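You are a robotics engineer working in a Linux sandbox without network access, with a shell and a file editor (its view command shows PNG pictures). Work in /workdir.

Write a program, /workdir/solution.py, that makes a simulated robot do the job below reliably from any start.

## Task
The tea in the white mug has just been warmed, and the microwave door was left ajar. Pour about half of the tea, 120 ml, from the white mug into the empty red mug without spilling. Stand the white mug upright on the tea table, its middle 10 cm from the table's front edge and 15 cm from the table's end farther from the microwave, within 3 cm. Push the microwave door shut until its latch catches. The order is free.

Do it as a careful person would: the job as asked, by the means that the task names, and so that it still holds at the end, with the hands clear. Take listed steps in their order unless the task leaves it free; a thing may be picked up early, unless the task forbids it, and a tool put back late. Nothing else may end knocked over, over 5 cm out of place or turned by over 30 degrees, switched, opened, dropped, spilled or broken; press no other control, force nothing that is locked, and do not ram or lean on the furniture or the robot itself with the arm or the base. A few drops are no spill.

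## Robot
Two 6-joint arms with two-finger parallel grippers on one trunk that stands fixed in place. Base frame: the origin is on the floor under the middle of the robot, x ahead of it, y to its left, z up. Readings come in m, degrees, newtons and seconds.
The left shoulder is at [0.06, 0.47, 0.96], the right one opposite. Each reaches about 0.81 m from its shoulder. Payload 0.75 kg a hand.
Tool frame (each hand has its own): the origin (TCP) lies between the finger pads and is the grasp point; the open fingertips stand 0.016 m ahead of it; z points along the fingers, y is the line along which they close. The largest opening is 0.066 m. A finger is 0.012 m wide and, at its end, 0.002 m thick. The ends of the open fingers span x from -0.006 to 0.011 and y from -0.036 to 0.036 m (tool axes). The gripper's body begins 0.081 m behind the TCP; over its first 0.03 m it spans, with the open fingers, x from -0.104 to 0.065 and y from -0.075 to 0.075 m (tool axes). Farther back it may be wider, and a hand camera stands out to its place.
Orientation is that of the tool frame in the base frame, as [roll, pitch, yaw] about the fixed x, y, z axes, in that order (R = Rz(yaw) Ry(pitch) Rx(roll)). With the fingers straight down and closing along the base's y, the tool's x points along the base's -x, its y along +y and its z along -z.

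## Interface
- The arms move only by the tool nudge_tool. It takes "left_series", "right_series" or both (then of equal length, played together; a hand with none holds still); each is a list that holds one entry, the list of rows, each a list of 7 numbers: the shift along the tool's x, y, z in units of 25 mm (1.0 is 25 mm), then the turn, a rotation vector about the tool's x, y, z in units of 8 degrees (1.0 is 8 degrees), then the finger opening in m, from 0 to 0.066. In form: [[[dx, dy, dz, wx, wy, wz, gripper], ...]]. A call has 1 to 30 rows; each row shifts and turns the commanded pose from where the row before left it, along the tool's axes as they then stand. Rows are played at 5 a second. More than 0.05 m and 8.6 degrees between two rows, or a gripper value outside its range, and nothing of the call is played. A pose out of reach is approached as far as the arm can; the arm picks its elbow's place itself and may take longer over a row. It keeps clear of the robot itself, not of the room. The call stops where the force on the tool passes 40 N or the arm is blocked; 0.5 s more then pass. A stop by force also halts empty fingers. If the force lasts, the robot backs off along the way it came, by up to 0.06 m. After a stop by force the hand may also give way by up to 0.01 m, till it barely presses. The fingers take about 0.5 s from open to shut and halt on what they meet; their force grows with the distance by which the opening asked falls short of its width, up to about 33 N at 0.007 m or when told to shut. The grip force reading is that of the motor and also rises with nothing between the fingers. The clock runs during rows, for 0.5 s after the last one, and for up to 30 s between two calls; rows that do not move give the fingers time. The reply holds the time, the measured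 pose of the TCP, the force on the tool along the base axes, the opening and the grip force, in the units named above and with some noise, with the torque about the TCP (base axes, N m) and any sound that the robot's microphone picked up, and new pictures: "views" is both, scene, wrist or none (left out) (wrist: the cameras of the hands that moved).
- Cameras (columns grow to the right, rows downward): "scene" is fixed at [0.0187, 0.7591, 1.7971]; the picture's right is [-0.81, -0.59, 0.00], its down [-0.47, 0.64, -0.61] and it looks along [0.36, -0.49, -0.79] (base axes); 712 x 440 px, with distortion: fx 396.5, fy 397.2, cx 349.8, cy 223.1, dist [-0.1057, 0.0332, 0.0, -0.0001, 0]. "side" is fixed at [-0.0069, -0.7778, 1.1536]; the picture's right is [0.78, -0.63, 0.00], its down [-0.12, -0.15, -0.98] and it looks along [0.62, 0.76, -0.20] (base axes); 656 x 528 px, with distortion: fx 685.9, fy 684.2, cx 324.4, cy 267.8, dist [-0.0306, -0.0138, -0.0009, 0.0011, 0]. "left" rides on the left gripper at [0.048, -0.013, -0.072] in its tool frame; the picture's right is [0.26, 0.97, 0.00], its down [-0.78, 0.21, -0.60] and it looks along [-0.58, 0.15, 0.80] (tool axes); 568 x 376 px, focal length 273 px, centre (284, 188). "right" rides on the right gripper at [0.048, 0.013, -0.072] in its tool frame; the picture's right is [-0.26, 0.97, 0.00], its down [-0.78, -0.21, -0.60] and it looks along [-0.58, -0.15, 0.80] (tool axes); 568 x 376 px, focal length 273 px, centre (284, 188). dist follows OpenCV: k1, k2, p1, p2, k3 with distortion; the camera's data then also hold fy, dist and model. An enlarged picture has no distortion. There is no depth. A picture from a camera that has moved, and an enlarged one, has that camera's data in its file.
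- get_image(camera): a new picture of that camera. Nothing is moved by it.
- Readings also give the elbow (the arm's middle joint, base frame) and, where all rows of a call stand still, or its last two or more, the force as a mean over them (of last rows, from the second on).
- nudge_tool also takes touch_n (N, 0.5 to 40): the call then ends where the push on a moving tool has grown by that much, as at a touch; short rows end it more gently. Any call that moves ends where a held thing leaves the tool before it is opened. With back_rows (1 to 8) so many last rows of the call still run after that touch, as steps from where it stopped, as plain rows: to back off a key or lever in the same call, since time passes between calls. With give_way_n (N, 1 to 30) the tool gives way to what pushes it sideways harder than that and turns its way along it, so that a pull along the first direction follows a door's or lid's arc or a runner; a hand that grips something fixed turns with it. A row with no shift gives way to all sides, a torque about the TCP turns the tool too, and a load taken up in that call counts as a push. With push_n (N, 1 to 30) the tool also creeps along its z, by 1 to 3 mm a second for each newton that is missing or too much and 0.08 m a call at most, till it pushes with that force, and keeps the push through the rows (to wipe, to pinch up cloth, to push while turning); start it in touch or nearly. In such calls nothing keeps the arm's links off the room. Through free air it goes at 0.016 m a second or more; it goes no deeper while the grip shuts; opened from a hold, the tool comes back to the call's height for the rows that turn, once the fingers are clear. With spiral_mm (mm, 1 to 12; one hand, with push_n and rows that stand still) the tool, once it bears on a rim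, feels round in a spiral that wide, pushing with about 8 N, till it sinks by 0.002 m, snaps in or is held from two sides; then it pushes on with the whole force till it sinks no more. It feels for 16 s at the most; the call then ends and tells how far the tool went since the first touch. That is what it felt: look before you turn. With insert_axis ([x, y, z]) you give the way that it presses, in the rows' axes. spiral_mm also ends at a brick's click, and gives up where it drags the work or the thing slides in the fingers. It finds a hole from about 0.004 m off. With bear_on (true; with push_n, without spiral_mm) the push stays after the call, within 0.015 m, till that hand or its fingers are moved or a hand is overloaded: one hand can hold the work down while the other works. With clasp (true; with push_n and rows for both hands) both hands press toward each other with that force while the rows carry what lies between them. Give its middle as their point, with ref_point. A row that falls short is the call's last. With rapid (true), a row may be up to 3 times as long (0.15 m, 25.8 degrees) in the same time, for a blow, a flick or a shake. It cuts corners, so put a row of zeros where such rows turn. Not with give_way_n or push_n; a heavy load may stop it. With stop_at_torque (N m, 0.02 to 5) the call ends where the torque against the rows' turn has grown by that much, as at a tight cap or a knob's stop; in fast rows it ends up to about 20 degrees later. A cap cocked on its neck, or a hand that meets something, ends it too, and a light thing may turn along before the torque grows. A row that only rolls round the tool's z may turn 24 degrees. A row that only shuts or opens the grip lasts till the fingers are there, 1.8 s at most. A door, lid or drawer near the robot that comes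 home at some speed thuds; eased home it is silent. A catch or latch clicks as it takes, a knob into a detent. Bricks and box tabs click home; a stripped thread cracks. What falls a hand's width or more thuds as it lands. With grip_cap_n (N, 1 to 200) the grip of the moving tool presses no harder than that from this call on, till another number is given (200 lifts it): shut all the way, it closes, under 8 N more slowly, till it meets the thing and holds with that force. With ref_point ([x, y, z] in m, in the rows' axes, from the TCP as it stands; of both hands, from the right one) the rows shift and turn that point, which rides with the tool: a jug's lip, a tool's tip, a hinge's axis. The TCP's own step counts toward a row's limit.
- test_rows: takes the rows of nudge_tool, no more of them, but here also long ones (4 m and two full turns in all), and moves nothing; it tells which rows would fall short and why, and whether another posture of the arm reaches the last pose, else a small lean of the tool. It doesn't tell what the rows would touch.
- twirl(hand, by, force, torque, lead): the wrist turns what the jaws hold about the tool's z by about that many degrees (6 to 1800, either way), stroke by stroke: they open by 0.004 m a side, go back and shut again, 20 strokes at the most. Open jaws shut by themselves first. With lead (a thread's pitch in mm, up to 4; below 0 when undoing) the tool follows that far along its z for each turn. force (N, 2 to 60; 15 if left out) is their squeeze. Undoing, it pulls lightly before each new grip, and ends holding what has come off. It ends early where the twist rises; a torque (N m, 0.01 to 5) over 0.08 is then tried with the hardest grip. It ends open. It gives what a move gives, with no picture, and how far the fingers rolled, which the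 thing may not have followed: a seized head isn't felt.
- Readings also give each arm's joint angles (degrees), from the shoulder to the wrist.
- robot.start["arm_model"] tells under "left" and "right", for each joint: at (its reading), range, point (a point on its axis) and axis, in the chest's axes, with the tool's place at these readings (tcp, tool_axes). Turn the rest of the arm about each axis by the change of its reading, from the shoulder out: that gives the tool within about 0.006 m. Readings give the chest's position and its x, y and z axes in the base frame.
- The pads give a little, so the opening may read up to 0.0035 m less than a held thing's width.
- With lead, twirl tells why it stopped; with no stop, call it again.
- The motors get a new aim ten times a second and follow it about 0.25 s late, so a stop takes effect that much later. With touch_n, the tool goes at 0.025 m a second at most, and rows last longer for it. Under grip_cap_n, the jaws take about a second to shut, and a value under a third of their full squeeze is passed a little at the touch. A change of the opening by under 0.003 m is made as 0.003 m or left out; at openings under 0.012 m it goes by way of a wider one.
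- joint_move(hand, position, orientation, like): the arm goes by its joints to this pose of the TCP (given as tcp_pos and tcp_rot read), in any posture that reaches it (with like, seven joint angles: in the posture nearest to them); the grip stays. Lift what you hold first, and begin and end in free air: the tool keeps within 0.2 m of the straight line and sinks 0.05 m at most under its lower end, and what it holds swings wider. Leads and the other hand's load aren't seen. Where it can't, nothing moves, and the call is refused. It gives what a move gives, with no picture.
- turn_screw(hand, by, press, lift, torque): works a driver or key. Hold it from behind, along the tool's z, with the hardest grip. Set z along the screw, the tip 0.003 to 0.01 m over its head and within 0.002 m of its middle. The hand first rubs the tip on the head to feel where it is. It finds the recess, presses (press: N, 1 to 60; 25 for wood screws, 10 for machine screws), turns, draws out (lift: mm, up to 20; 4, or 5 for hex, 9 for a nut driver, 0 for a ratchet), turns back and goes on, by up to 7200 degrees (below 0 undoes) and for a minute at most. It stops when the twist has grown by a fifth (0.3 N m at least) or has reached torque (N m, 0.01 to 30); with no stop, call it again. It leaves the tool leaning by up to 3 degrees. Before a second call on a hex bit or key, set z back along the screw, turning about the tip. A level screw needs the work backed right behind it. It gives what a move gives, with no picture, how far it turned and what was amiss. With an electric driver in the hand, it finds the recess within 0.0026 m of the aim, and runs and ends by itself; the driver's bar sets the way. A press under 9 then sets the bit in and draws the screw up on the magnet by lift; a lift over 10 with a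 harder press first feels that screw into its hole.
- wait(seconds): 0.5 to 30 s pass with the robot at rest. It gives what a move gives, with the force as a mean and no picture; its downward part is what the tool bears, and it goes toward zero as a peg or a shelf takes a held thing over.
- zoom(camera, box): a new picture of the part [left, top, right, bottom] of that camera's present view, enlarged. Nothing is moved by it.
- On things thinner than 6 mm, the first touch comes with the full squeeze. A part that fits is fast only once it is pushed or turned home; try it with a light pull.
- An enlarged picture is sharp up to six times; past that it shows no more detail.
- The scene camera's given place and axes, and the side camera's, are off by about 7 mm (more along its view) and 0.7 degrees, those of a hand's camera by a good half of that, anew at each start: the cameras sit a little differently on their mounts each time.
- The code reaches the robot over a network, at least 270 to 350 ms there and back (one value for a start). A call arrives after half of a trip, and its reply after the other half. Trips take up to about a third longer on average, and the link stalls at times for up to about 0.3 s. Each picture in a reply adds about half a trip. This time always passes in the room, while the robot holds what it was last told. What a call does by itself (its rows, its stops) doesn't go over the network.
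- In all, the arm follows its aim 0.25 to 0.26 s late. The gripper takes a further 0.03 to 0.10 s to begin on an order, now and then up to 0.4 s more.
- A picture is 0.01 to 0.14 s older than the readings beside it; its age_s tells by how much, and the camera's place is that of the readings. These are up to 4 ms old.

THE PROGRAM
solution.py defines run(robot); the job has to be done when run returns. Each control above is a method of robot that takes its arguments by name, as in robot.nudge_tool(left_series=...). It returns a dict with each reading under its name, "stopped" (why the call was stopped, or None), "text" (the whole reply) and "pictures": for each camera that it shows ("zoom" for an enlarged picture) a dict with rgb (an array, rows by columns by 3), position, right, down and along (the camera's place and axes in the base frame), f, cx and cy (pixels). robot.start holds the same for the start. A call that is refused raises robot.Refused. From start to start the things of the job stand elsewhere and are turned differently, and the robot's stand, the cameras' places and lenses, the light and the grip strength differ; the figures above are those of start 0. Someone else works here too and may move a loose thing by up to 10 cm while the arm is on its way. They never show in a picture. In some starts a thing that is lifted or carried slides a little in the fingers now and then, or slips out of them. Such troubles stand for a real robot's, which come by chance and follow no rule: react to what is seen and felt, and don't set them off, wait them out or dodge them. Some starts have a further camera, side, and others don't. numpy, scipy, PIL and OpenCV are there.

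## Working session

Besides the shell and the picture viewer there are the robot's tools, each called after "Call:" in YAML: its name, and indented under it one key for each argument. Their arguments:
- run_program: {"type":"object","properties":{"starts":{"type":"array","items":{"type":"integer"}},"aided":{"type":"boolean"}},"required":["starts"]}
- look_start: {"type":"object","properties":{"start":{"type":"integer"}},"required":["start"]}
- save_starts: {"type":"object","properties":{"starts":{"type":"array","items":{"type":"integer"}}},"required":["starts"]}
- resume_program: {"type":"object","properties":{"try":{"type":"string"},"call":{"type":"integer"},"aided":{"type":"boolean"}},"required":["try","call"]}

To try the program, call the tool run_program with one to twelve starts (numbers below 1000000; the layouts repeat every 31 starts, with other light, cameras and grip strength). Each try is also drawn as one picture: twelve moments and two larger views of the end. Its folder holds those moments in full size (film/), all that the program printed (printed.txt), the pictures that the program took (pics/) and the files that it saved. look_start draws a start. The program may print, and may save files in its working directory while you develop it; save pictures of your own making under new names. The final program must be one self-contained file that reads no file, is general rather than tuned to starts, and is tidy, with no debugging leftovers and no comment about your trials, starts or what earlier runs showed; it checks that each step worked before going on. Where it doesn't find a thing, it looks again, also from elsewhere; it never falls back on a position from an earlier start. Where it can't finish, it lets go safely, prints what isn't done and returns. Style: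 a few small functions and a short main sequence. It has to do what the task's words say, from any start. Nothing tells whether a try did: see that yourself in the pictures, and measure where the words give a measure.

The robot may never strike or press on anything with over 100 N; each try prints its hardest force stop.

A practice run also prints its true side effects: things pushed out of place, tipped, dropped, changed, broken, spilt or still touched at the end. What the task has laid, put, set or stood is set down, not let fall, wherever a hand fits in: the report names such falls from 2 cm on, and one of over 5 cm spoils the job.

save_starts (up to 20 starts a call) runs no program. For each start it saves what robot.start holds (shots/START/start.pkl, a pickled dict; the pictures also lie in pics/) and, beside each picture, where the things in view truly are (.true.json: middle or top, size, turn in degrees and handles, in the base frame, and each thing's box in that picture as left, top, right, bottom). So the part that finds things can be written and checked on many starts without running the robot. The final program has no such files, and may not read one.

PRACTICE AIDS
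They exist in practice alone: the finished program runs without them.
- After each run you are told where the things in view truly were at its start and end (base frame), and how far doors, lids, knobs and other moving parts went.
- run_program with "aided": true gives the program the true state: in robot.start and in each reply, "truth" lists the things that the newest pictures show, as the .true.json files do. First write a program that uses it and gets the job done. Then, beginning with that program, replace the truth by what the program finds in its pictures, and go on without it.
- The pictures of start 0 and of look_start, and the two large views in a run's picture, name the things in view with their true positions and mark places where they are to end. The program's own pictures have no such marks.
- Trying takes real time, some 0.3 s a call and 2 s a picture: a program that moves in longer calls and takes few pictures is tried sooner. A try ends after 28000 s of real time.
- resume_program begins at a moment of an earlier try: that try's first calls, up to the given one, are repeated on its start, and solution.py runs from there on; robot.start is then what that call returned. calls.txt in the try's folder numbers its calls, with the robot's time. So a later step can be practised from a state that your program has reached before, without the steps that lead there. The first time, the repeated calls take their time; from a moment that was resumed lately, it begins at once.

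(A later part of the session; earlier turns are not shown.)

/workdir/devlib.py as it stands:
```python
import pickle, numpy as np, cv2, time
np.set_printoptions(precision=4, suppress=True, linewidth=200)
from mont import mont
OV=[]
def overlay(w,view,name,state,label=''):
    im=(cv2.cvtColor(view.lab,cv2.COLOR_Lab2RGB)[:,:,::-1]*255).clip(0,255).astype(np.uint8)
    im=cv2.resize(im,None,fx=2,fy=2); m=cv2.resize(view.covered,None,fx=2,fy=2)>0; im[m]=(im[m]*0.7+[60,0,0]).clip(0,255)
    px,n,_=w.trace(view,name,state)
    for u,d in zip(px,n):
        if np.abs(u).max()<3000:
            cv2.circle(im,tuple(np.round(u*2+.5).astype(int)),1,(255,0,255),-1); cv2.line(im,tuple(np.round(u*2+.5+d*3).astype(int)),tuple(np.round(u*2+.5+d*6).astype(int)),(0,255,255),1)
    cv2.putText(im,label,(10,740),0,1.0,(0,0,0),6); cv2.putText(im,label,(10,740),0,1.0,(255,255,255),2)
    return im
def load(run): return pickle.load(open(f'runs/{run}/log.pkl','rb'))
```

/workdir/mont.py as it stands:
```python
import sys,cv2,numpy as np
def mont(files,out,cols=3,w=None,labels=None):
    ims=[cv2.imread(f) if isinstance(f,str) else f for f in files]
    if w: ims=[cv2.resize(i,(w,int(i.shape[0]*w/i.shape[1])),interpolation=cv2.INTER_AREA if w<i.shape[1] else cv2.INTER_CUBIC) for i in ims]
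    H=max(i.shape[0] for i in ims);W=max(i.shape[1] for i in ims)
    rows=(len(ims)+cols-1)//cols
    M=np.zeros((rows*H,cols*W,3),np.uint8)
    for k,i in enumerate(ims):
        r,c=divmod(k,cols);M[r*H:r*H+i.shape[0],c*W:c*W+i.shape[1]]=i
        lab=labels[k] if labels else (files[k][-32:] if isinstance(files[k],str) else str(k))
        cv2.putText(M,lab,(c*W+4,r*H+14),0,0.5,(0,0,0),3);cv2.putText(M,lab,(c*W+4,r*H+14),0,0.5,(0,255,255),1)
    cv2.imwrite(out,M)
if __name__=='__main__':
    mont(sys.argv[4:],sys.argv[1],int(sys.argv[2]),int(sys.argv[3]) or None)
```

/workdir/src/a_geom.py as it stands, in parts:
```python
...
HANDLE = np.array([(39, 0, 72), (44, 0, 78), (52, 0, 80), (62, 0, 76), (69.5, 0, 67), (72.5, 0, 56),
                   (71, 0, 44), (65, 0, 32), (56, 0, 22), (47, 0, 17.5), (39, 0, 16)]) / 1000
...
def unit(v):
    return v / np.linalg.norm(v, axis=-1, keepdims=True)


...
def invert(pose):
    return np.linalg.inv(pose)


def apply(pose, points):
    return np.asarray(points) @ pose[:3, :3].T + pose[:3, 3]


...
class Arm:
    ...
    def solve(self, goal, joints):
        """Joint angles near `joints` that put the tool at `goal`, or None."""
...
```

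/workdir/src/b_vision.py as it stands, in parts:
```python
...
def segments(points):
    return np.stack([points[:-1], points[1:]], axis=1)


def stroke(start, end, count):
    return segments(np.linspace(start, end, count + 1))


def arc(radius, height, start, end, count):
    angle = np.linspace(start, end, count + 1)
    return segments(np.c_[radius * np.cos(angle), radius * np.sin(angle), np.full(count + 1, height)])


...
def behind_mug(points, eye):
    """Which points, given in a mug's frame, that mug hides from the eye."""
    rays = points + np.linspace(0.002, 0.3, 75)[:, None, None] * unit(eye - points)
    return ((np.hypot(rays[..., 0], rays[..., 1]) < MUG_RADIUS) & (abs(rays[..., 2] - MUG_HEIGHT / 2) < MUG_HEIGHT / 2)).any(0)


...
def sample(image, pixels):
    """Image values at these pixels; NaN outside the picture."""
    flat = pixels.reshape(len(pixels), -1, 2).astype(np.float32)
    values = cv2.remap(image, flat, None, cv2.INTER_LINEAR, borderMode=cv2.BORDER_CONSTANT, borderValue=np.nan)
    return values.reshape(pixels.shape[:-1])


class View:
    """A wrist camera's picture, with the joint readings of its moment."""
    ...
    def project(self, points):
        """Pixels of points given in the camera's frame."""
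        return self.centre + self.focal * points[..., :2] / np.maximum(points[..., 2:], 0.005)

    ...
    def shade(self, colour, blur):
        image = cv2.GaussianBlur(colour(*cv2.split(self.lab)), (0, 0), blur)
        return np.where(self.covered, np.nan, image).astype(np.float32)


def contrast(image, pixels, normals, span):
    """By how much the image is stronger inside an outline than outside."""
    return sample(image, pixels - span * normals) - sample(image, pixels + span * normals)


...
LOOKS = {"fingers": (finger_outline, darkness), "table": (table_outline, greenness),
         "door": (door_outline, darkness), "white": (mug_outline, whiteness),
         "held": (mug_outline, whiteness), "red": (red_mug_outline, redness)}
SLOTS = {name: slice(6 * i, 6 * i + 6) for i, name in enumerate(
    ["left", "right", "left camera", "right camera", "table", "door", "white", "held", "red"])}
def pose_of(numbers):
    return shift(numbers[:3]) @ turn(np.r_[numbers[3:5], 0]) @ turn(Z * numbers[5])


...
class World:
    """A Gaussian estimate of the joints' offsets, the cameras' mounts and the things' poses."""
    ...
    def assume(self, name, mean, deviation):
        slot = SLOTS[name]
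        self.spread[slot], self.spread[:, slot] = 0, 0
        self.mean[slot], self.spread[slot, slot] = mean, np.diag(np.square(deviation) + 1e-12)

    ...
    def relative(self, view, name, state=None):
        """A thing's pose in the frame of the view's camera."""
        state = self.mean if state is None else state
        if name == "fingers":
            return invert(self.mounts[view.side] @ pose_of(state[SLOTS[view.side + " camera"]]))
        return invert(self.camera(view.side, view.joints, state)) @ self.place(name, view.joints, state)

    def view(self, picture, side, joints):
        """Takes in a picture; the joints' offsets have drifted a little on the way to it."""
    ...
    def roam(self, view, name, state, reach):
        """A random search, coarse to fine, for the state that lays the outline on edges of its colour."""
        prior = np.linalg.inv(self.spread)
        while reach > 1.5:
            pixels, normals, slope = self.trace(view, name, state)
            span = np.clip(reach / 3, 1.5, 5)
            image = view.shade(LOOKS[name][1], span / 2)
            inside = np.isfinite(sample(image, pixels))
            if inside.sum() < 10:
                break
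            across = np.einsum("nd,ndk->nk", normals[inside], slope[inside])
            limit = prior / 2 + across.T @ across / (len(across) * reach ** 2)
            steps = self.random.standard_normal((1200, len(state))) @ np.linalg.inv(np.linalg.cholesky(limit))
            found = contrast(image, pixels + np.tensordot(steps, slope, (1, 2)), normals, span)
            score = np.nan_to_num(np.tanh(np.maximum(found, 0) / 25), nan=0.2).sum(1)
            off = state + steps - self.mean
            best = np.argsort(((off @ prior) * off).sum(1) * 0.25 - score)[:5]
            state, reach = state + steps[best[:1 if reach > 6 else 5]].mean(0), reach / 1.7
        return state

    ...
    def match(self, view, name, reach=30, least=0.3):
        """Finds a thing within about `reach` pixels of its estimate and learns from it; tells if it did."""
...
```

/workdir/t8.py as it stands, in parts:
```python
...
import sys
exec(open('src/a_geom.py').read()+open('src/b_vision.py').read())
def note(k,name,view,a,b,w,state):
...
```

View /workdir/v/a.png

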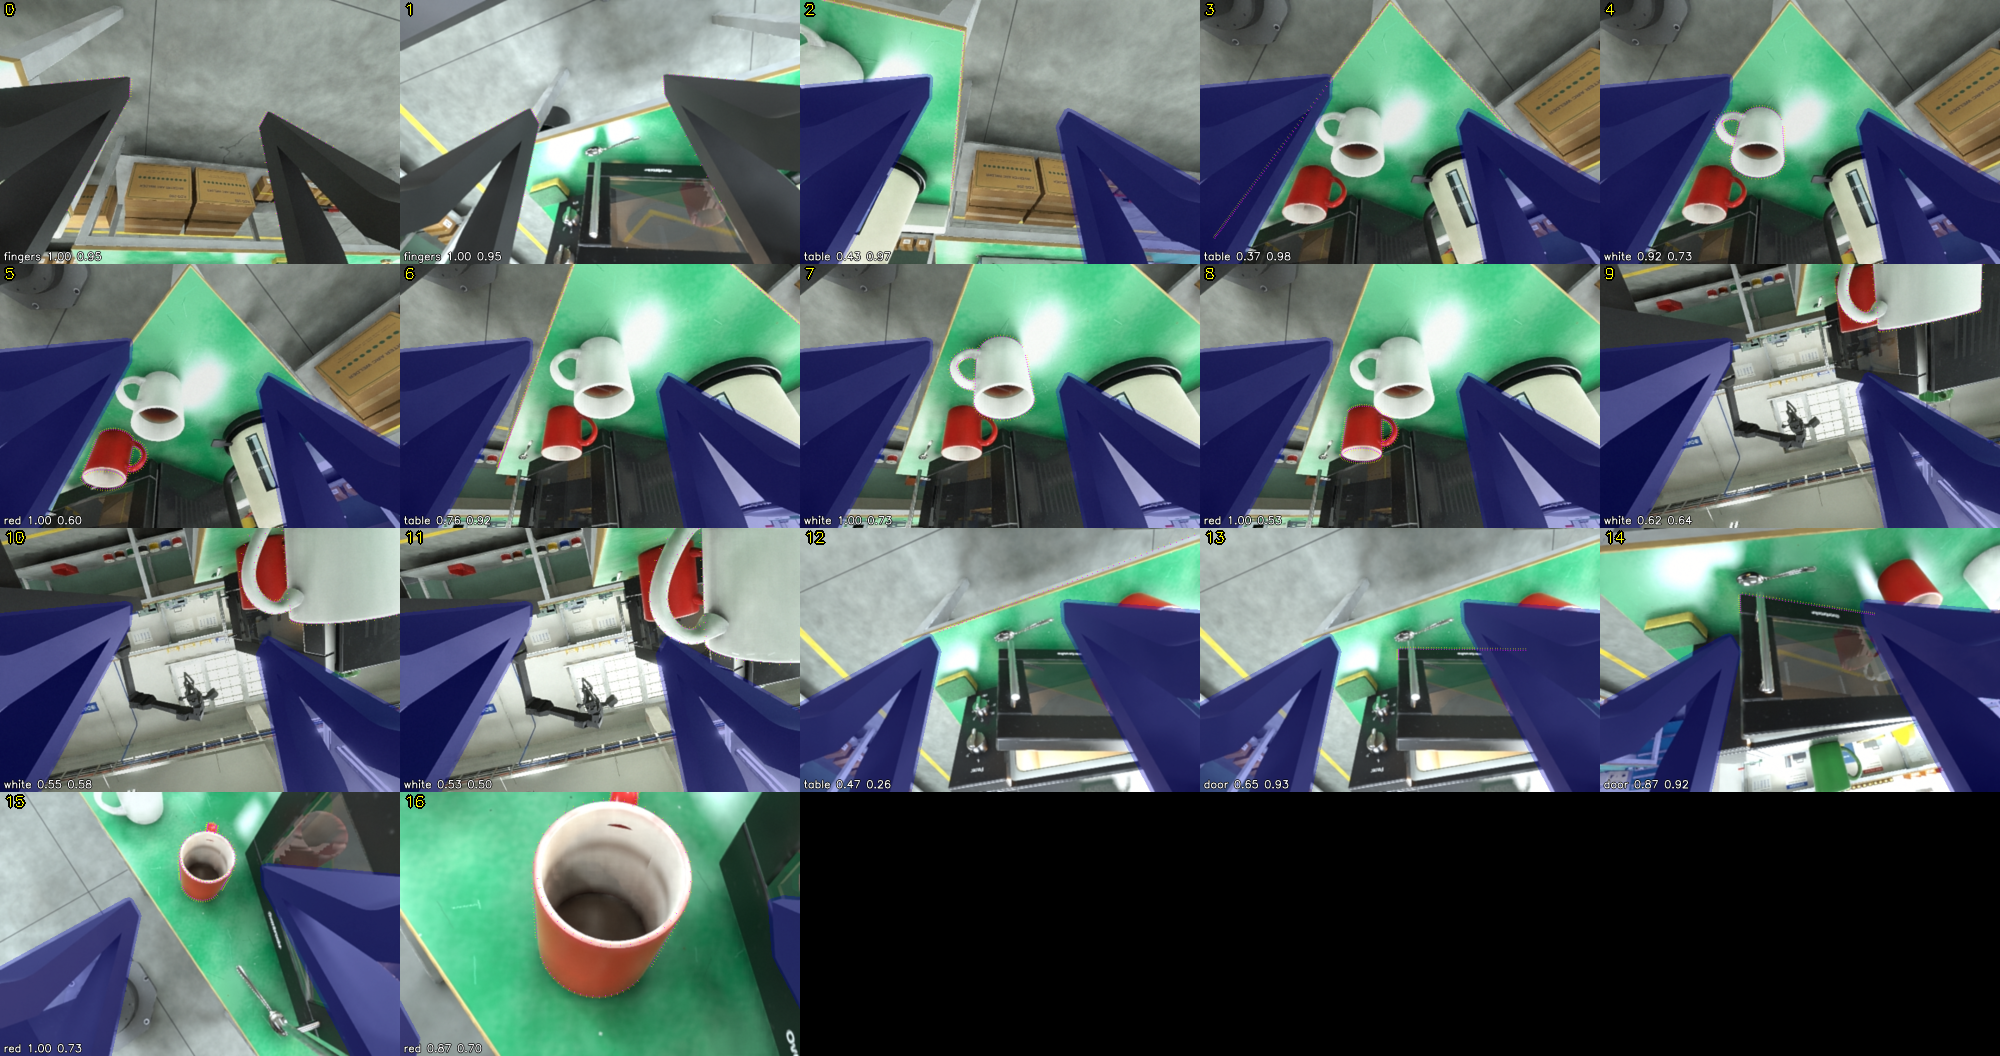

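```bash
cd /workdir; python - <<'EOF'
s=open('src/b_vision.py').read()
old=s[s.index("            across = np.einsum(\"nd,ndk->nk\", normals[inside], slope[inside])"):s.index("            found = contrast(image, pixels + np.tensordot")]
new='''            across = np.einsum("nd,ndk->nk", normals[inside], slope[inside]) @ root / inside.sum() ** 0.5
            effects, ways = (part[:6] for part in np.linalg.svd(across, full_matrices=False)[1:])
            sizes = (effects > 0.3) / np.sqrt(0.5 + (effects / reach) ** 2)
            steps = self.random.standard_normal((1500, 6)) * sizes @ ways @ root.T
'''
s=s.replace(old,new).replace('''        prior = np.linalg.inv(self.spread)
        while reach''','''        prior, root = np.linalg.inv(self.spread), np.linalg.cholesky(self.spread)
        while reach''')
open('src/b_vision.py','w').write(s)
EOF
sed -i "s#^mont(OV.*#mont([OV[i] for i in eval(sys.argv[2])],'v/a.png',2,950)#" t8.py; OMP_NUM_THREADS=1 python t8.py 5 "[7,9,11,16]"
```

```text
[([0.547, 0.023, 0.827], 180.0), ([0.495, -0.114, 0.827], -173.0), ([0.56, -0.05, 0.78], 90.0), ([0.644, 0.028, 0.91], None)]
   fingers 1.00 0.96 [-0.0008  0.0037 -0.004   0.1439 -0.1173  0.1995]
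   fingers 1.00 0.85 [-0.0018 -0.0014 -0.0002 -0.02   -0.0706 -0.0735]
[  0.566   0.023   0.78    0.      0.    180.   ] [   0.5139   -0.1117    0.78      0.        0.     -173.    ]
corner left
   table 0.48 0.97 [ 0.4517  0.4007  0.78   -0.     -0.     -0.1981]
over left
   table 0.22 0.97 [0.4573 0.4049 0.78   0.     0.     0.6428]
   white 1.00 0.81 [  0.5705   0.0228   0.78     0.      -0.     180.4776]
   red 0.74 0.56 [   0.5224   -0.1139    0.78     -0.        0.     -176.6673]
over left
   table 0.52 0.82 [ 0.4604  0.4031  0.78    0.      0.     -0.1186]
   white 0.73 0.72 [  0.5749   0.0166   0.78     0.       0.     179.3027]
   red 1.00 0.59 [   0.5211   -0.1194    0.78     -0.        0.     -174.4201]
pre left
   white 0.82 0.75 [  0.5742   0.0168   0.78     0.       0.     179.1647]
pre left
   white 0.72 0.68 [  0.5735   0.0169   0.78     0.       0.     178.9147]
pre left
   white 0.62 0.68 [  0.5733   0.0169   0.78     0.       0.     178.7597]
r2 right
   table 0.53 0.97 [ 0.4651  0.4025  0.78    0.      0.     -0.8858]
   door 0.83 0.69 [  0.6559   0.021    0.78     0.      -0.     -21.2234]
r3 right
   door 1.00 0.64 [  0.6524   0.0214   0.78    -0.      -0.     -21.3422]
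 right
   red 1.00 0.64 [   0.5125   -0.1212    0.78     -0.       -0.     -175.3379]
 zoom
   red 1.00 0.67 [   0.5116   -0.122     0.78     -0.       -0.     -175.6357]
[[ 0.8934  1.1867 -1.7997 -1.1367 -0.2117  0.5458]
 [-1.0095  1.3834 -3.0777  1.6376  3.5772  5.085 ]
 [-0.0008  0.0034 -0.0039 -0.0398 -0.1519  0.1699]
 [-0.0019 -0.0019 -0.0002 -0.3965 -0.0233 -0.0145]] 1.5088491439819336
```

View /workdir/v/a.png

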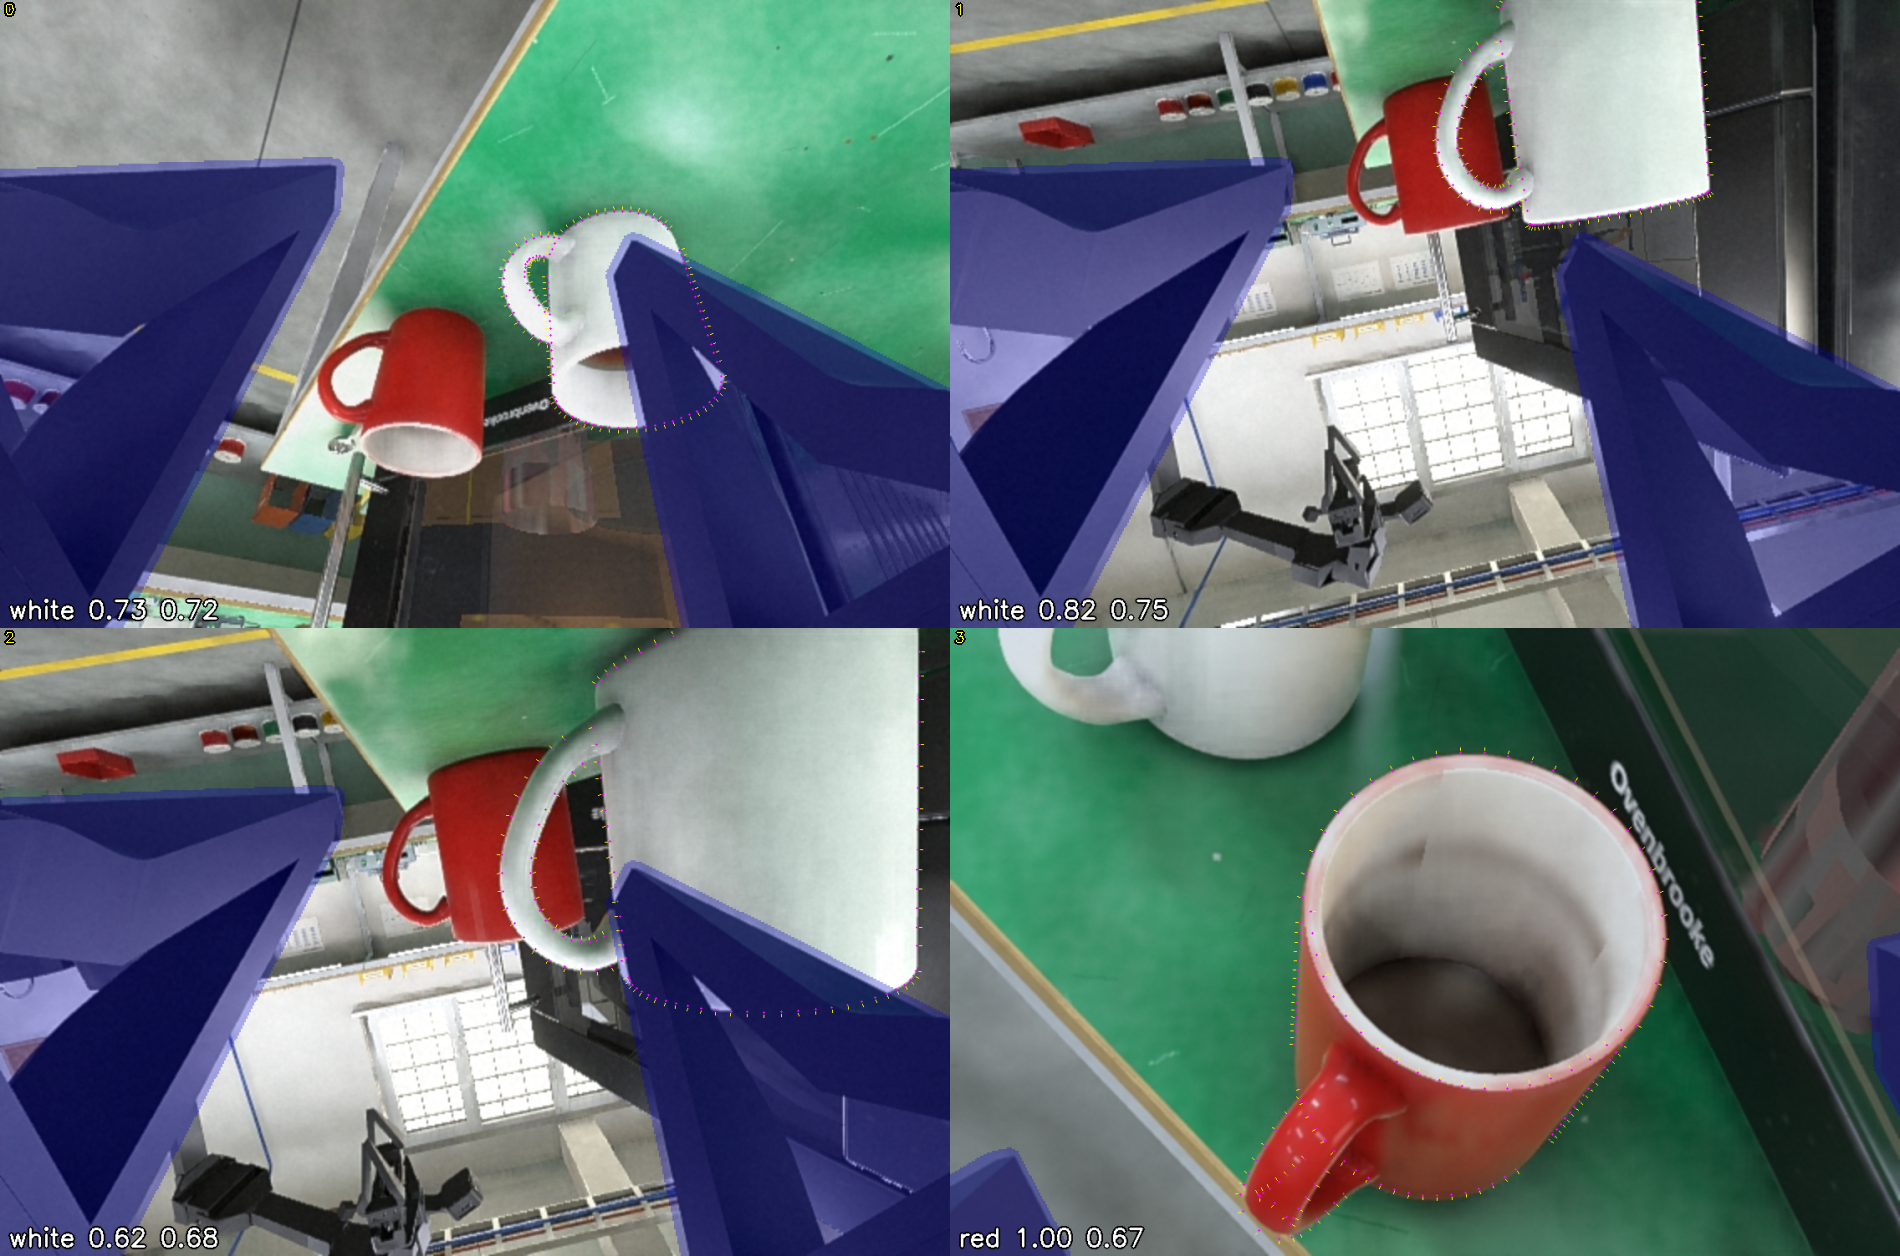

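```bash
cd /workdir; cat > t9.py <<'EOF'
from devlib import *
exec(open('src/a_geom.py').read()+open('src/b_vision.py').read())
D=[]
def note(k,name,view,a,b,w,state):
    if name in('white','red') and b>0.5 and a>0.45: D.append(dict(v=view,n=name,T=w.relative(view,name,state),x=np.zeros(6)))
    if b<0.55: print('weak',s,tag,name,round(a,2),round(b,2))
def J(r): return {h:np.delete(r[h+'_joint angles'],2) for h in('left','right')}
def ax(t): return np.r_[np.array(t['centre'][:2])-0.019*np.array([np.cos(np.radians(t['yaw'])),np.sin(np.radians(t['yaw']))]),0.78,0,0,t['yaw']]
for s in (0,2,5,9,18):
    st,log=load(f'007_start{s}'); w=World(st); ms=[t for t in st['truth'] if t['name']=='mug']; tag=''
    w.assume('table',[0.47,0.45,0.78,0,0,0],[.04,.06,0,0,0,2]); w.assume('door',[0.66,0.08,0.78,0,0,-20],[.04,.06,0,0,0,8])
    for h in('left','right'): w.match(View(st['pictures'][h],h,J(st)),'fingers',15)
    last=st; w.assume('white',ax(ms[0]),[.02,.02,0,0,0,15]); w.assume('red',ax(ms[1]),[.02,.02,0,0,0,15])
    for n,tag,kw,r,cmd in log:
        last=r if 'left_tcp_pos' in r else last
        for c,p in r.get('pictures',{}).items():
            if c=='scene' or tag in('r1','s') or kw.get('left_series',[[[0]*7]])[0][-1][6]==0.026: continue
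            h='right' if c=='zoom' else c; v=w.view(p,h,J(last))
            for nm in {'corner':['table'],'over':['table','white','red'],'pre':['white'],'r2':['table','door'],'r3':['door'],'':['red']}[tag]:
                k=len(D); w.match(v,nm,60 if nm in('table','door') else 20,0.15)
                if nm=='red' and tag=='over': del D[k:]
    print(s,w.mean[SLOTS['table']],w.mean[SLOTS['door']])
H0=HANDLE.copy()
def outline(g,eye,name,keep=None):
    rr,rz,sb,stp,fr,fz,lr,lz,ht,hw,nz=g[:11]/1000; Hn=H0.copy(); Hn[1:10,[0,2]]+=g[11:].reshape(9,2)/1000
    facing=np.arctan2(eye[1],eye[0]); half=np.arccos(.039/np.hypot(*eye[:2])); l,r=facing-half,facing+half
    top=arc(rr,rz,r,l+2*np.pi,28) if eye[2]>.094 else arc(rr,nz,r,l,28)
    d,u=(np.array([np.cos(a),np.sin(a),0]) for a in(l,r))
    parts=[top,arc(fr,fz,l+.2,r-.2,20),stroke(d*stp+.09*Z,d*sb+.008*Z,16),stroke(u*sb+.008*Z,u*stp+.09*Z,16)]
    if name=='red': parts.append(arc(lr,lz,facing+1.3,facing-1.3,20))
    bar=np.array([np.interp(np.linspace(1,9,21),range(11),c) for c in Hn.T]).T; al=unit(np.gradient(bar,axis=0)); fl,th=unit(np.cross(al,eye-bar)),ht*np.cross(al,Y)
    a,b=(fl*th).sum(1,keepdims=True),hw*fl[:,1:2]; re=(a*th+b*hw*Y)/np.hypot(a,b); F=np.concatenate([segments(bar+re),segments(bar-re)[:,::-1]])
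    if keep is None: m=F.mean(1); keep=~behind_mug(m+.15*unit(m-eye),eye)
    return np.concatenate(parts+[F[keep]]),keep
g=np.r_[39,94,39,39,38,1,37,95,4.2,6.8,94,np.zeros(18)]; g0=g.copy(); gs=np.r_[1,.15,2,.05,2,.3,2,1,1,1,1,np.full(18,1.)]
def uvn(d,g,x):
    T=d['T']@pose_of(x); O,_=outline(g,d['eye'],d['n'],d['keep']); e=d['v'].project(apply(T,O)); return e.mean(1),unit(e[:,1]-e[:,0])[:,::-1]*[-1,1]
for wv in (4,3,3,2.5,2.5):
    Hg=np.diag(1/gs**2); bg=(g-g0)/gs**2; K=[]; Q=[]
    for d in D:
        d['eye']=invert(d['T']@pose_of(d['x']))[:3,3]; d['keep']=outline(g,d['eye'],d['n'])[1]; sc=(d['v'].focal/273)**.5
        uv,n=uvn(d,g,d['x']); o=np.linspace(-wv*sc,wv*sc,41); f=contrast(d['v'].shade(LOOKS[d['n']][1],.8*sc),uv+o[:,None,None]*n,n,sc); ins=np.isfinite(f).all(0); f=np.nan_to_num(f)
        r=-o[f.argmax(0)]; W=ins*np.clip(f.max(0)/8,0,1)**2*(1-(r/wv/sc)**2)**2; Q.append(W.sum()/ins.sum()); W=W/sc**2
        Jg=np.array([((uvn(d,g+e*.01,d['x'])[0]-uv)*n).sum(1)/.01 for e in np.eye(len(g))]).T; Jx=np.array([((uvn(d,g,d['x']+e*1e-5)[0]-uv)*n).sum(1)/1e-5 for e in np.eye(6)]).T
        sg=np.array([.004,.004,.004,.7,.7,1.5]); Hx=np.linalg.inv(Jx.T*W@Jx+np.diag(1/sg**2)); bx=Jx.T@(W*r)+d['x']/sg**2; B=Jx.T*W@Jg
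        Hg=Hg+Jg.T*W@Jg-B.T@Hx@B; bg=bg+Jg.T@(W*r)-B.T@Hx@bx; K.append((Hx,bx,B))
    dg=-np.linalg.solve(Hg,bg); g=g+dg
    for d,(Hx,bx,B) in zip(D,K): d['x']=d['x']-Hx@(bx+B@dg)
    print(g[:11].round(2),np.mean(Q))
Hn=H0*1000; Hn[1:10,[0,2]]+=g[11:].reshape(9,2); print(Hn[:,[0,2]].round(1).tolist()); print(np.round(Q,2))
# inner wall / floor: unwrapped profile in zoom pictures
for d in D:
    if d['v'].focal>300:
        T=d['T']@pose_of(d['x']); eye=invert(T)[:3,3]; f=np.arctan2(eye[1],eye[0]); L=d['v'].lab[...,0].copy()
        rs=np.arange(.030,.039,.0001); pr=[np.nanmean(sample(L,d['v'].project(apply(T,arc(r,.0945,f-.5,f+.5,20).mean(1))))) for r in rs]
        zs=np.arange(-.005,.03,.0002); pz=[np.nanmean(sample(L,d['v'].project(apply(T,arc(.035,z,f+2.7,f+3.6,20).mean(1))))) for z in zs]
        print('near inner rim',rs[np.argmax(np.gradient(pr))].round(4),'floor edge z',zs[np.argmax(np.gradient(np.log(pz)))].round(4),'elev',np.degrees(np.arctan2(eye[2]-.095,np.hypot(*eye[:2]))).round())
EOF
OMP_NUM_THREADS=1 python t9.py
```

```text
weak 0 over red 0.68 0.52
weak 0 over red 1.0 0.53
0 [ 0.4591  0.5002  0.78    0.     -0.     -1.4304] [  0.644    0.1179   0.78    -0.       0.     -21.3803]
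weak 2 over red 1.0 0.53
weak 2 pre white 0.53 0.53
2 [ 0.4665  0.4458  0.78   -0.      0.     -2.2812] [  0.6444   0.0588   0.78    -0.       0.     -21.9432]
5 [ 0.464   0.3984  0.78    0.      0.     -1.7111] [  0.6461   0.0055   0.78    -0.       0.     -21.4645]
9 [ 0.5086  0.4905  0.78   -0.     -0.     -2.0316] [  0.6836   0.0924   0.78    -0.       0.     -21.2088]
weak 18 over red 1.0 0.48
weak 18 pre white 0.77 0.51
18 [ 0.4504  0.4453  0.78   -0.     -0.     -1.471 ] [  0.6321   0.0601   0.78    -0.       0.     -20.9556]
[39.18 93.75 38.13 39.17 38.05  1.98 37.47 92.48  4.71  7.09 92.96] 0.7893811101338859
[39.21 93.75 37.95 39.19 37.95  2.1  37.63 92.57  4.79  7.14 92.76] 0.8389043625996537
[39.21 93.75 37.88 39.2  37.92  2.13 37.71 92.72  4.8   7.15 92.7 ] 0.8469155179712694
[39.21 93.77 37.88 39.19 37.92  2.1  37.77 92.88  4.8   7.17 92.62] 0.8318398955948982
[39.2  93.78 37.86 39.19 37.92  2.09 37.78 92.94  4.8   7.16 92.57] 0.8320623793502738
[[39.0, 72.0], [44.0, 77.7], [52.5, 79.1], [60.1, 75.7], [67.9, 67.1], [70.8, 56.1], [69.4, 45.5], [62.9, 33.5], [54.7, 22.9], [46.7, 17.7], [39.0, 16.0]]
[0.91 0.91 0.86 0.88 0.81 0.73 0.76 0.81 0.85 0.89 0.89 0.83 0.84 0.88 0.88 0.85 0.88 0.86 0.9  0.71 0.8  0.81 0.86 0.85 0.8  0.79 0.8  0.8  0.81 0.86 0.82 0.76 0.67 0.88 0.86]
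near inner rim 0.0347 floor edge z 0.0024 elev 61.0
near inner rim 0.0349 floor edge z -0.0 elev 62.0
near inner rim 0.0346 floor edge z -0.0012 elev 62.0
near inner rim 0.0347 floor edge z -0.0 elev 61.0
near inner rim 0.035 floor edge z -0.0004 elev 62.0
```

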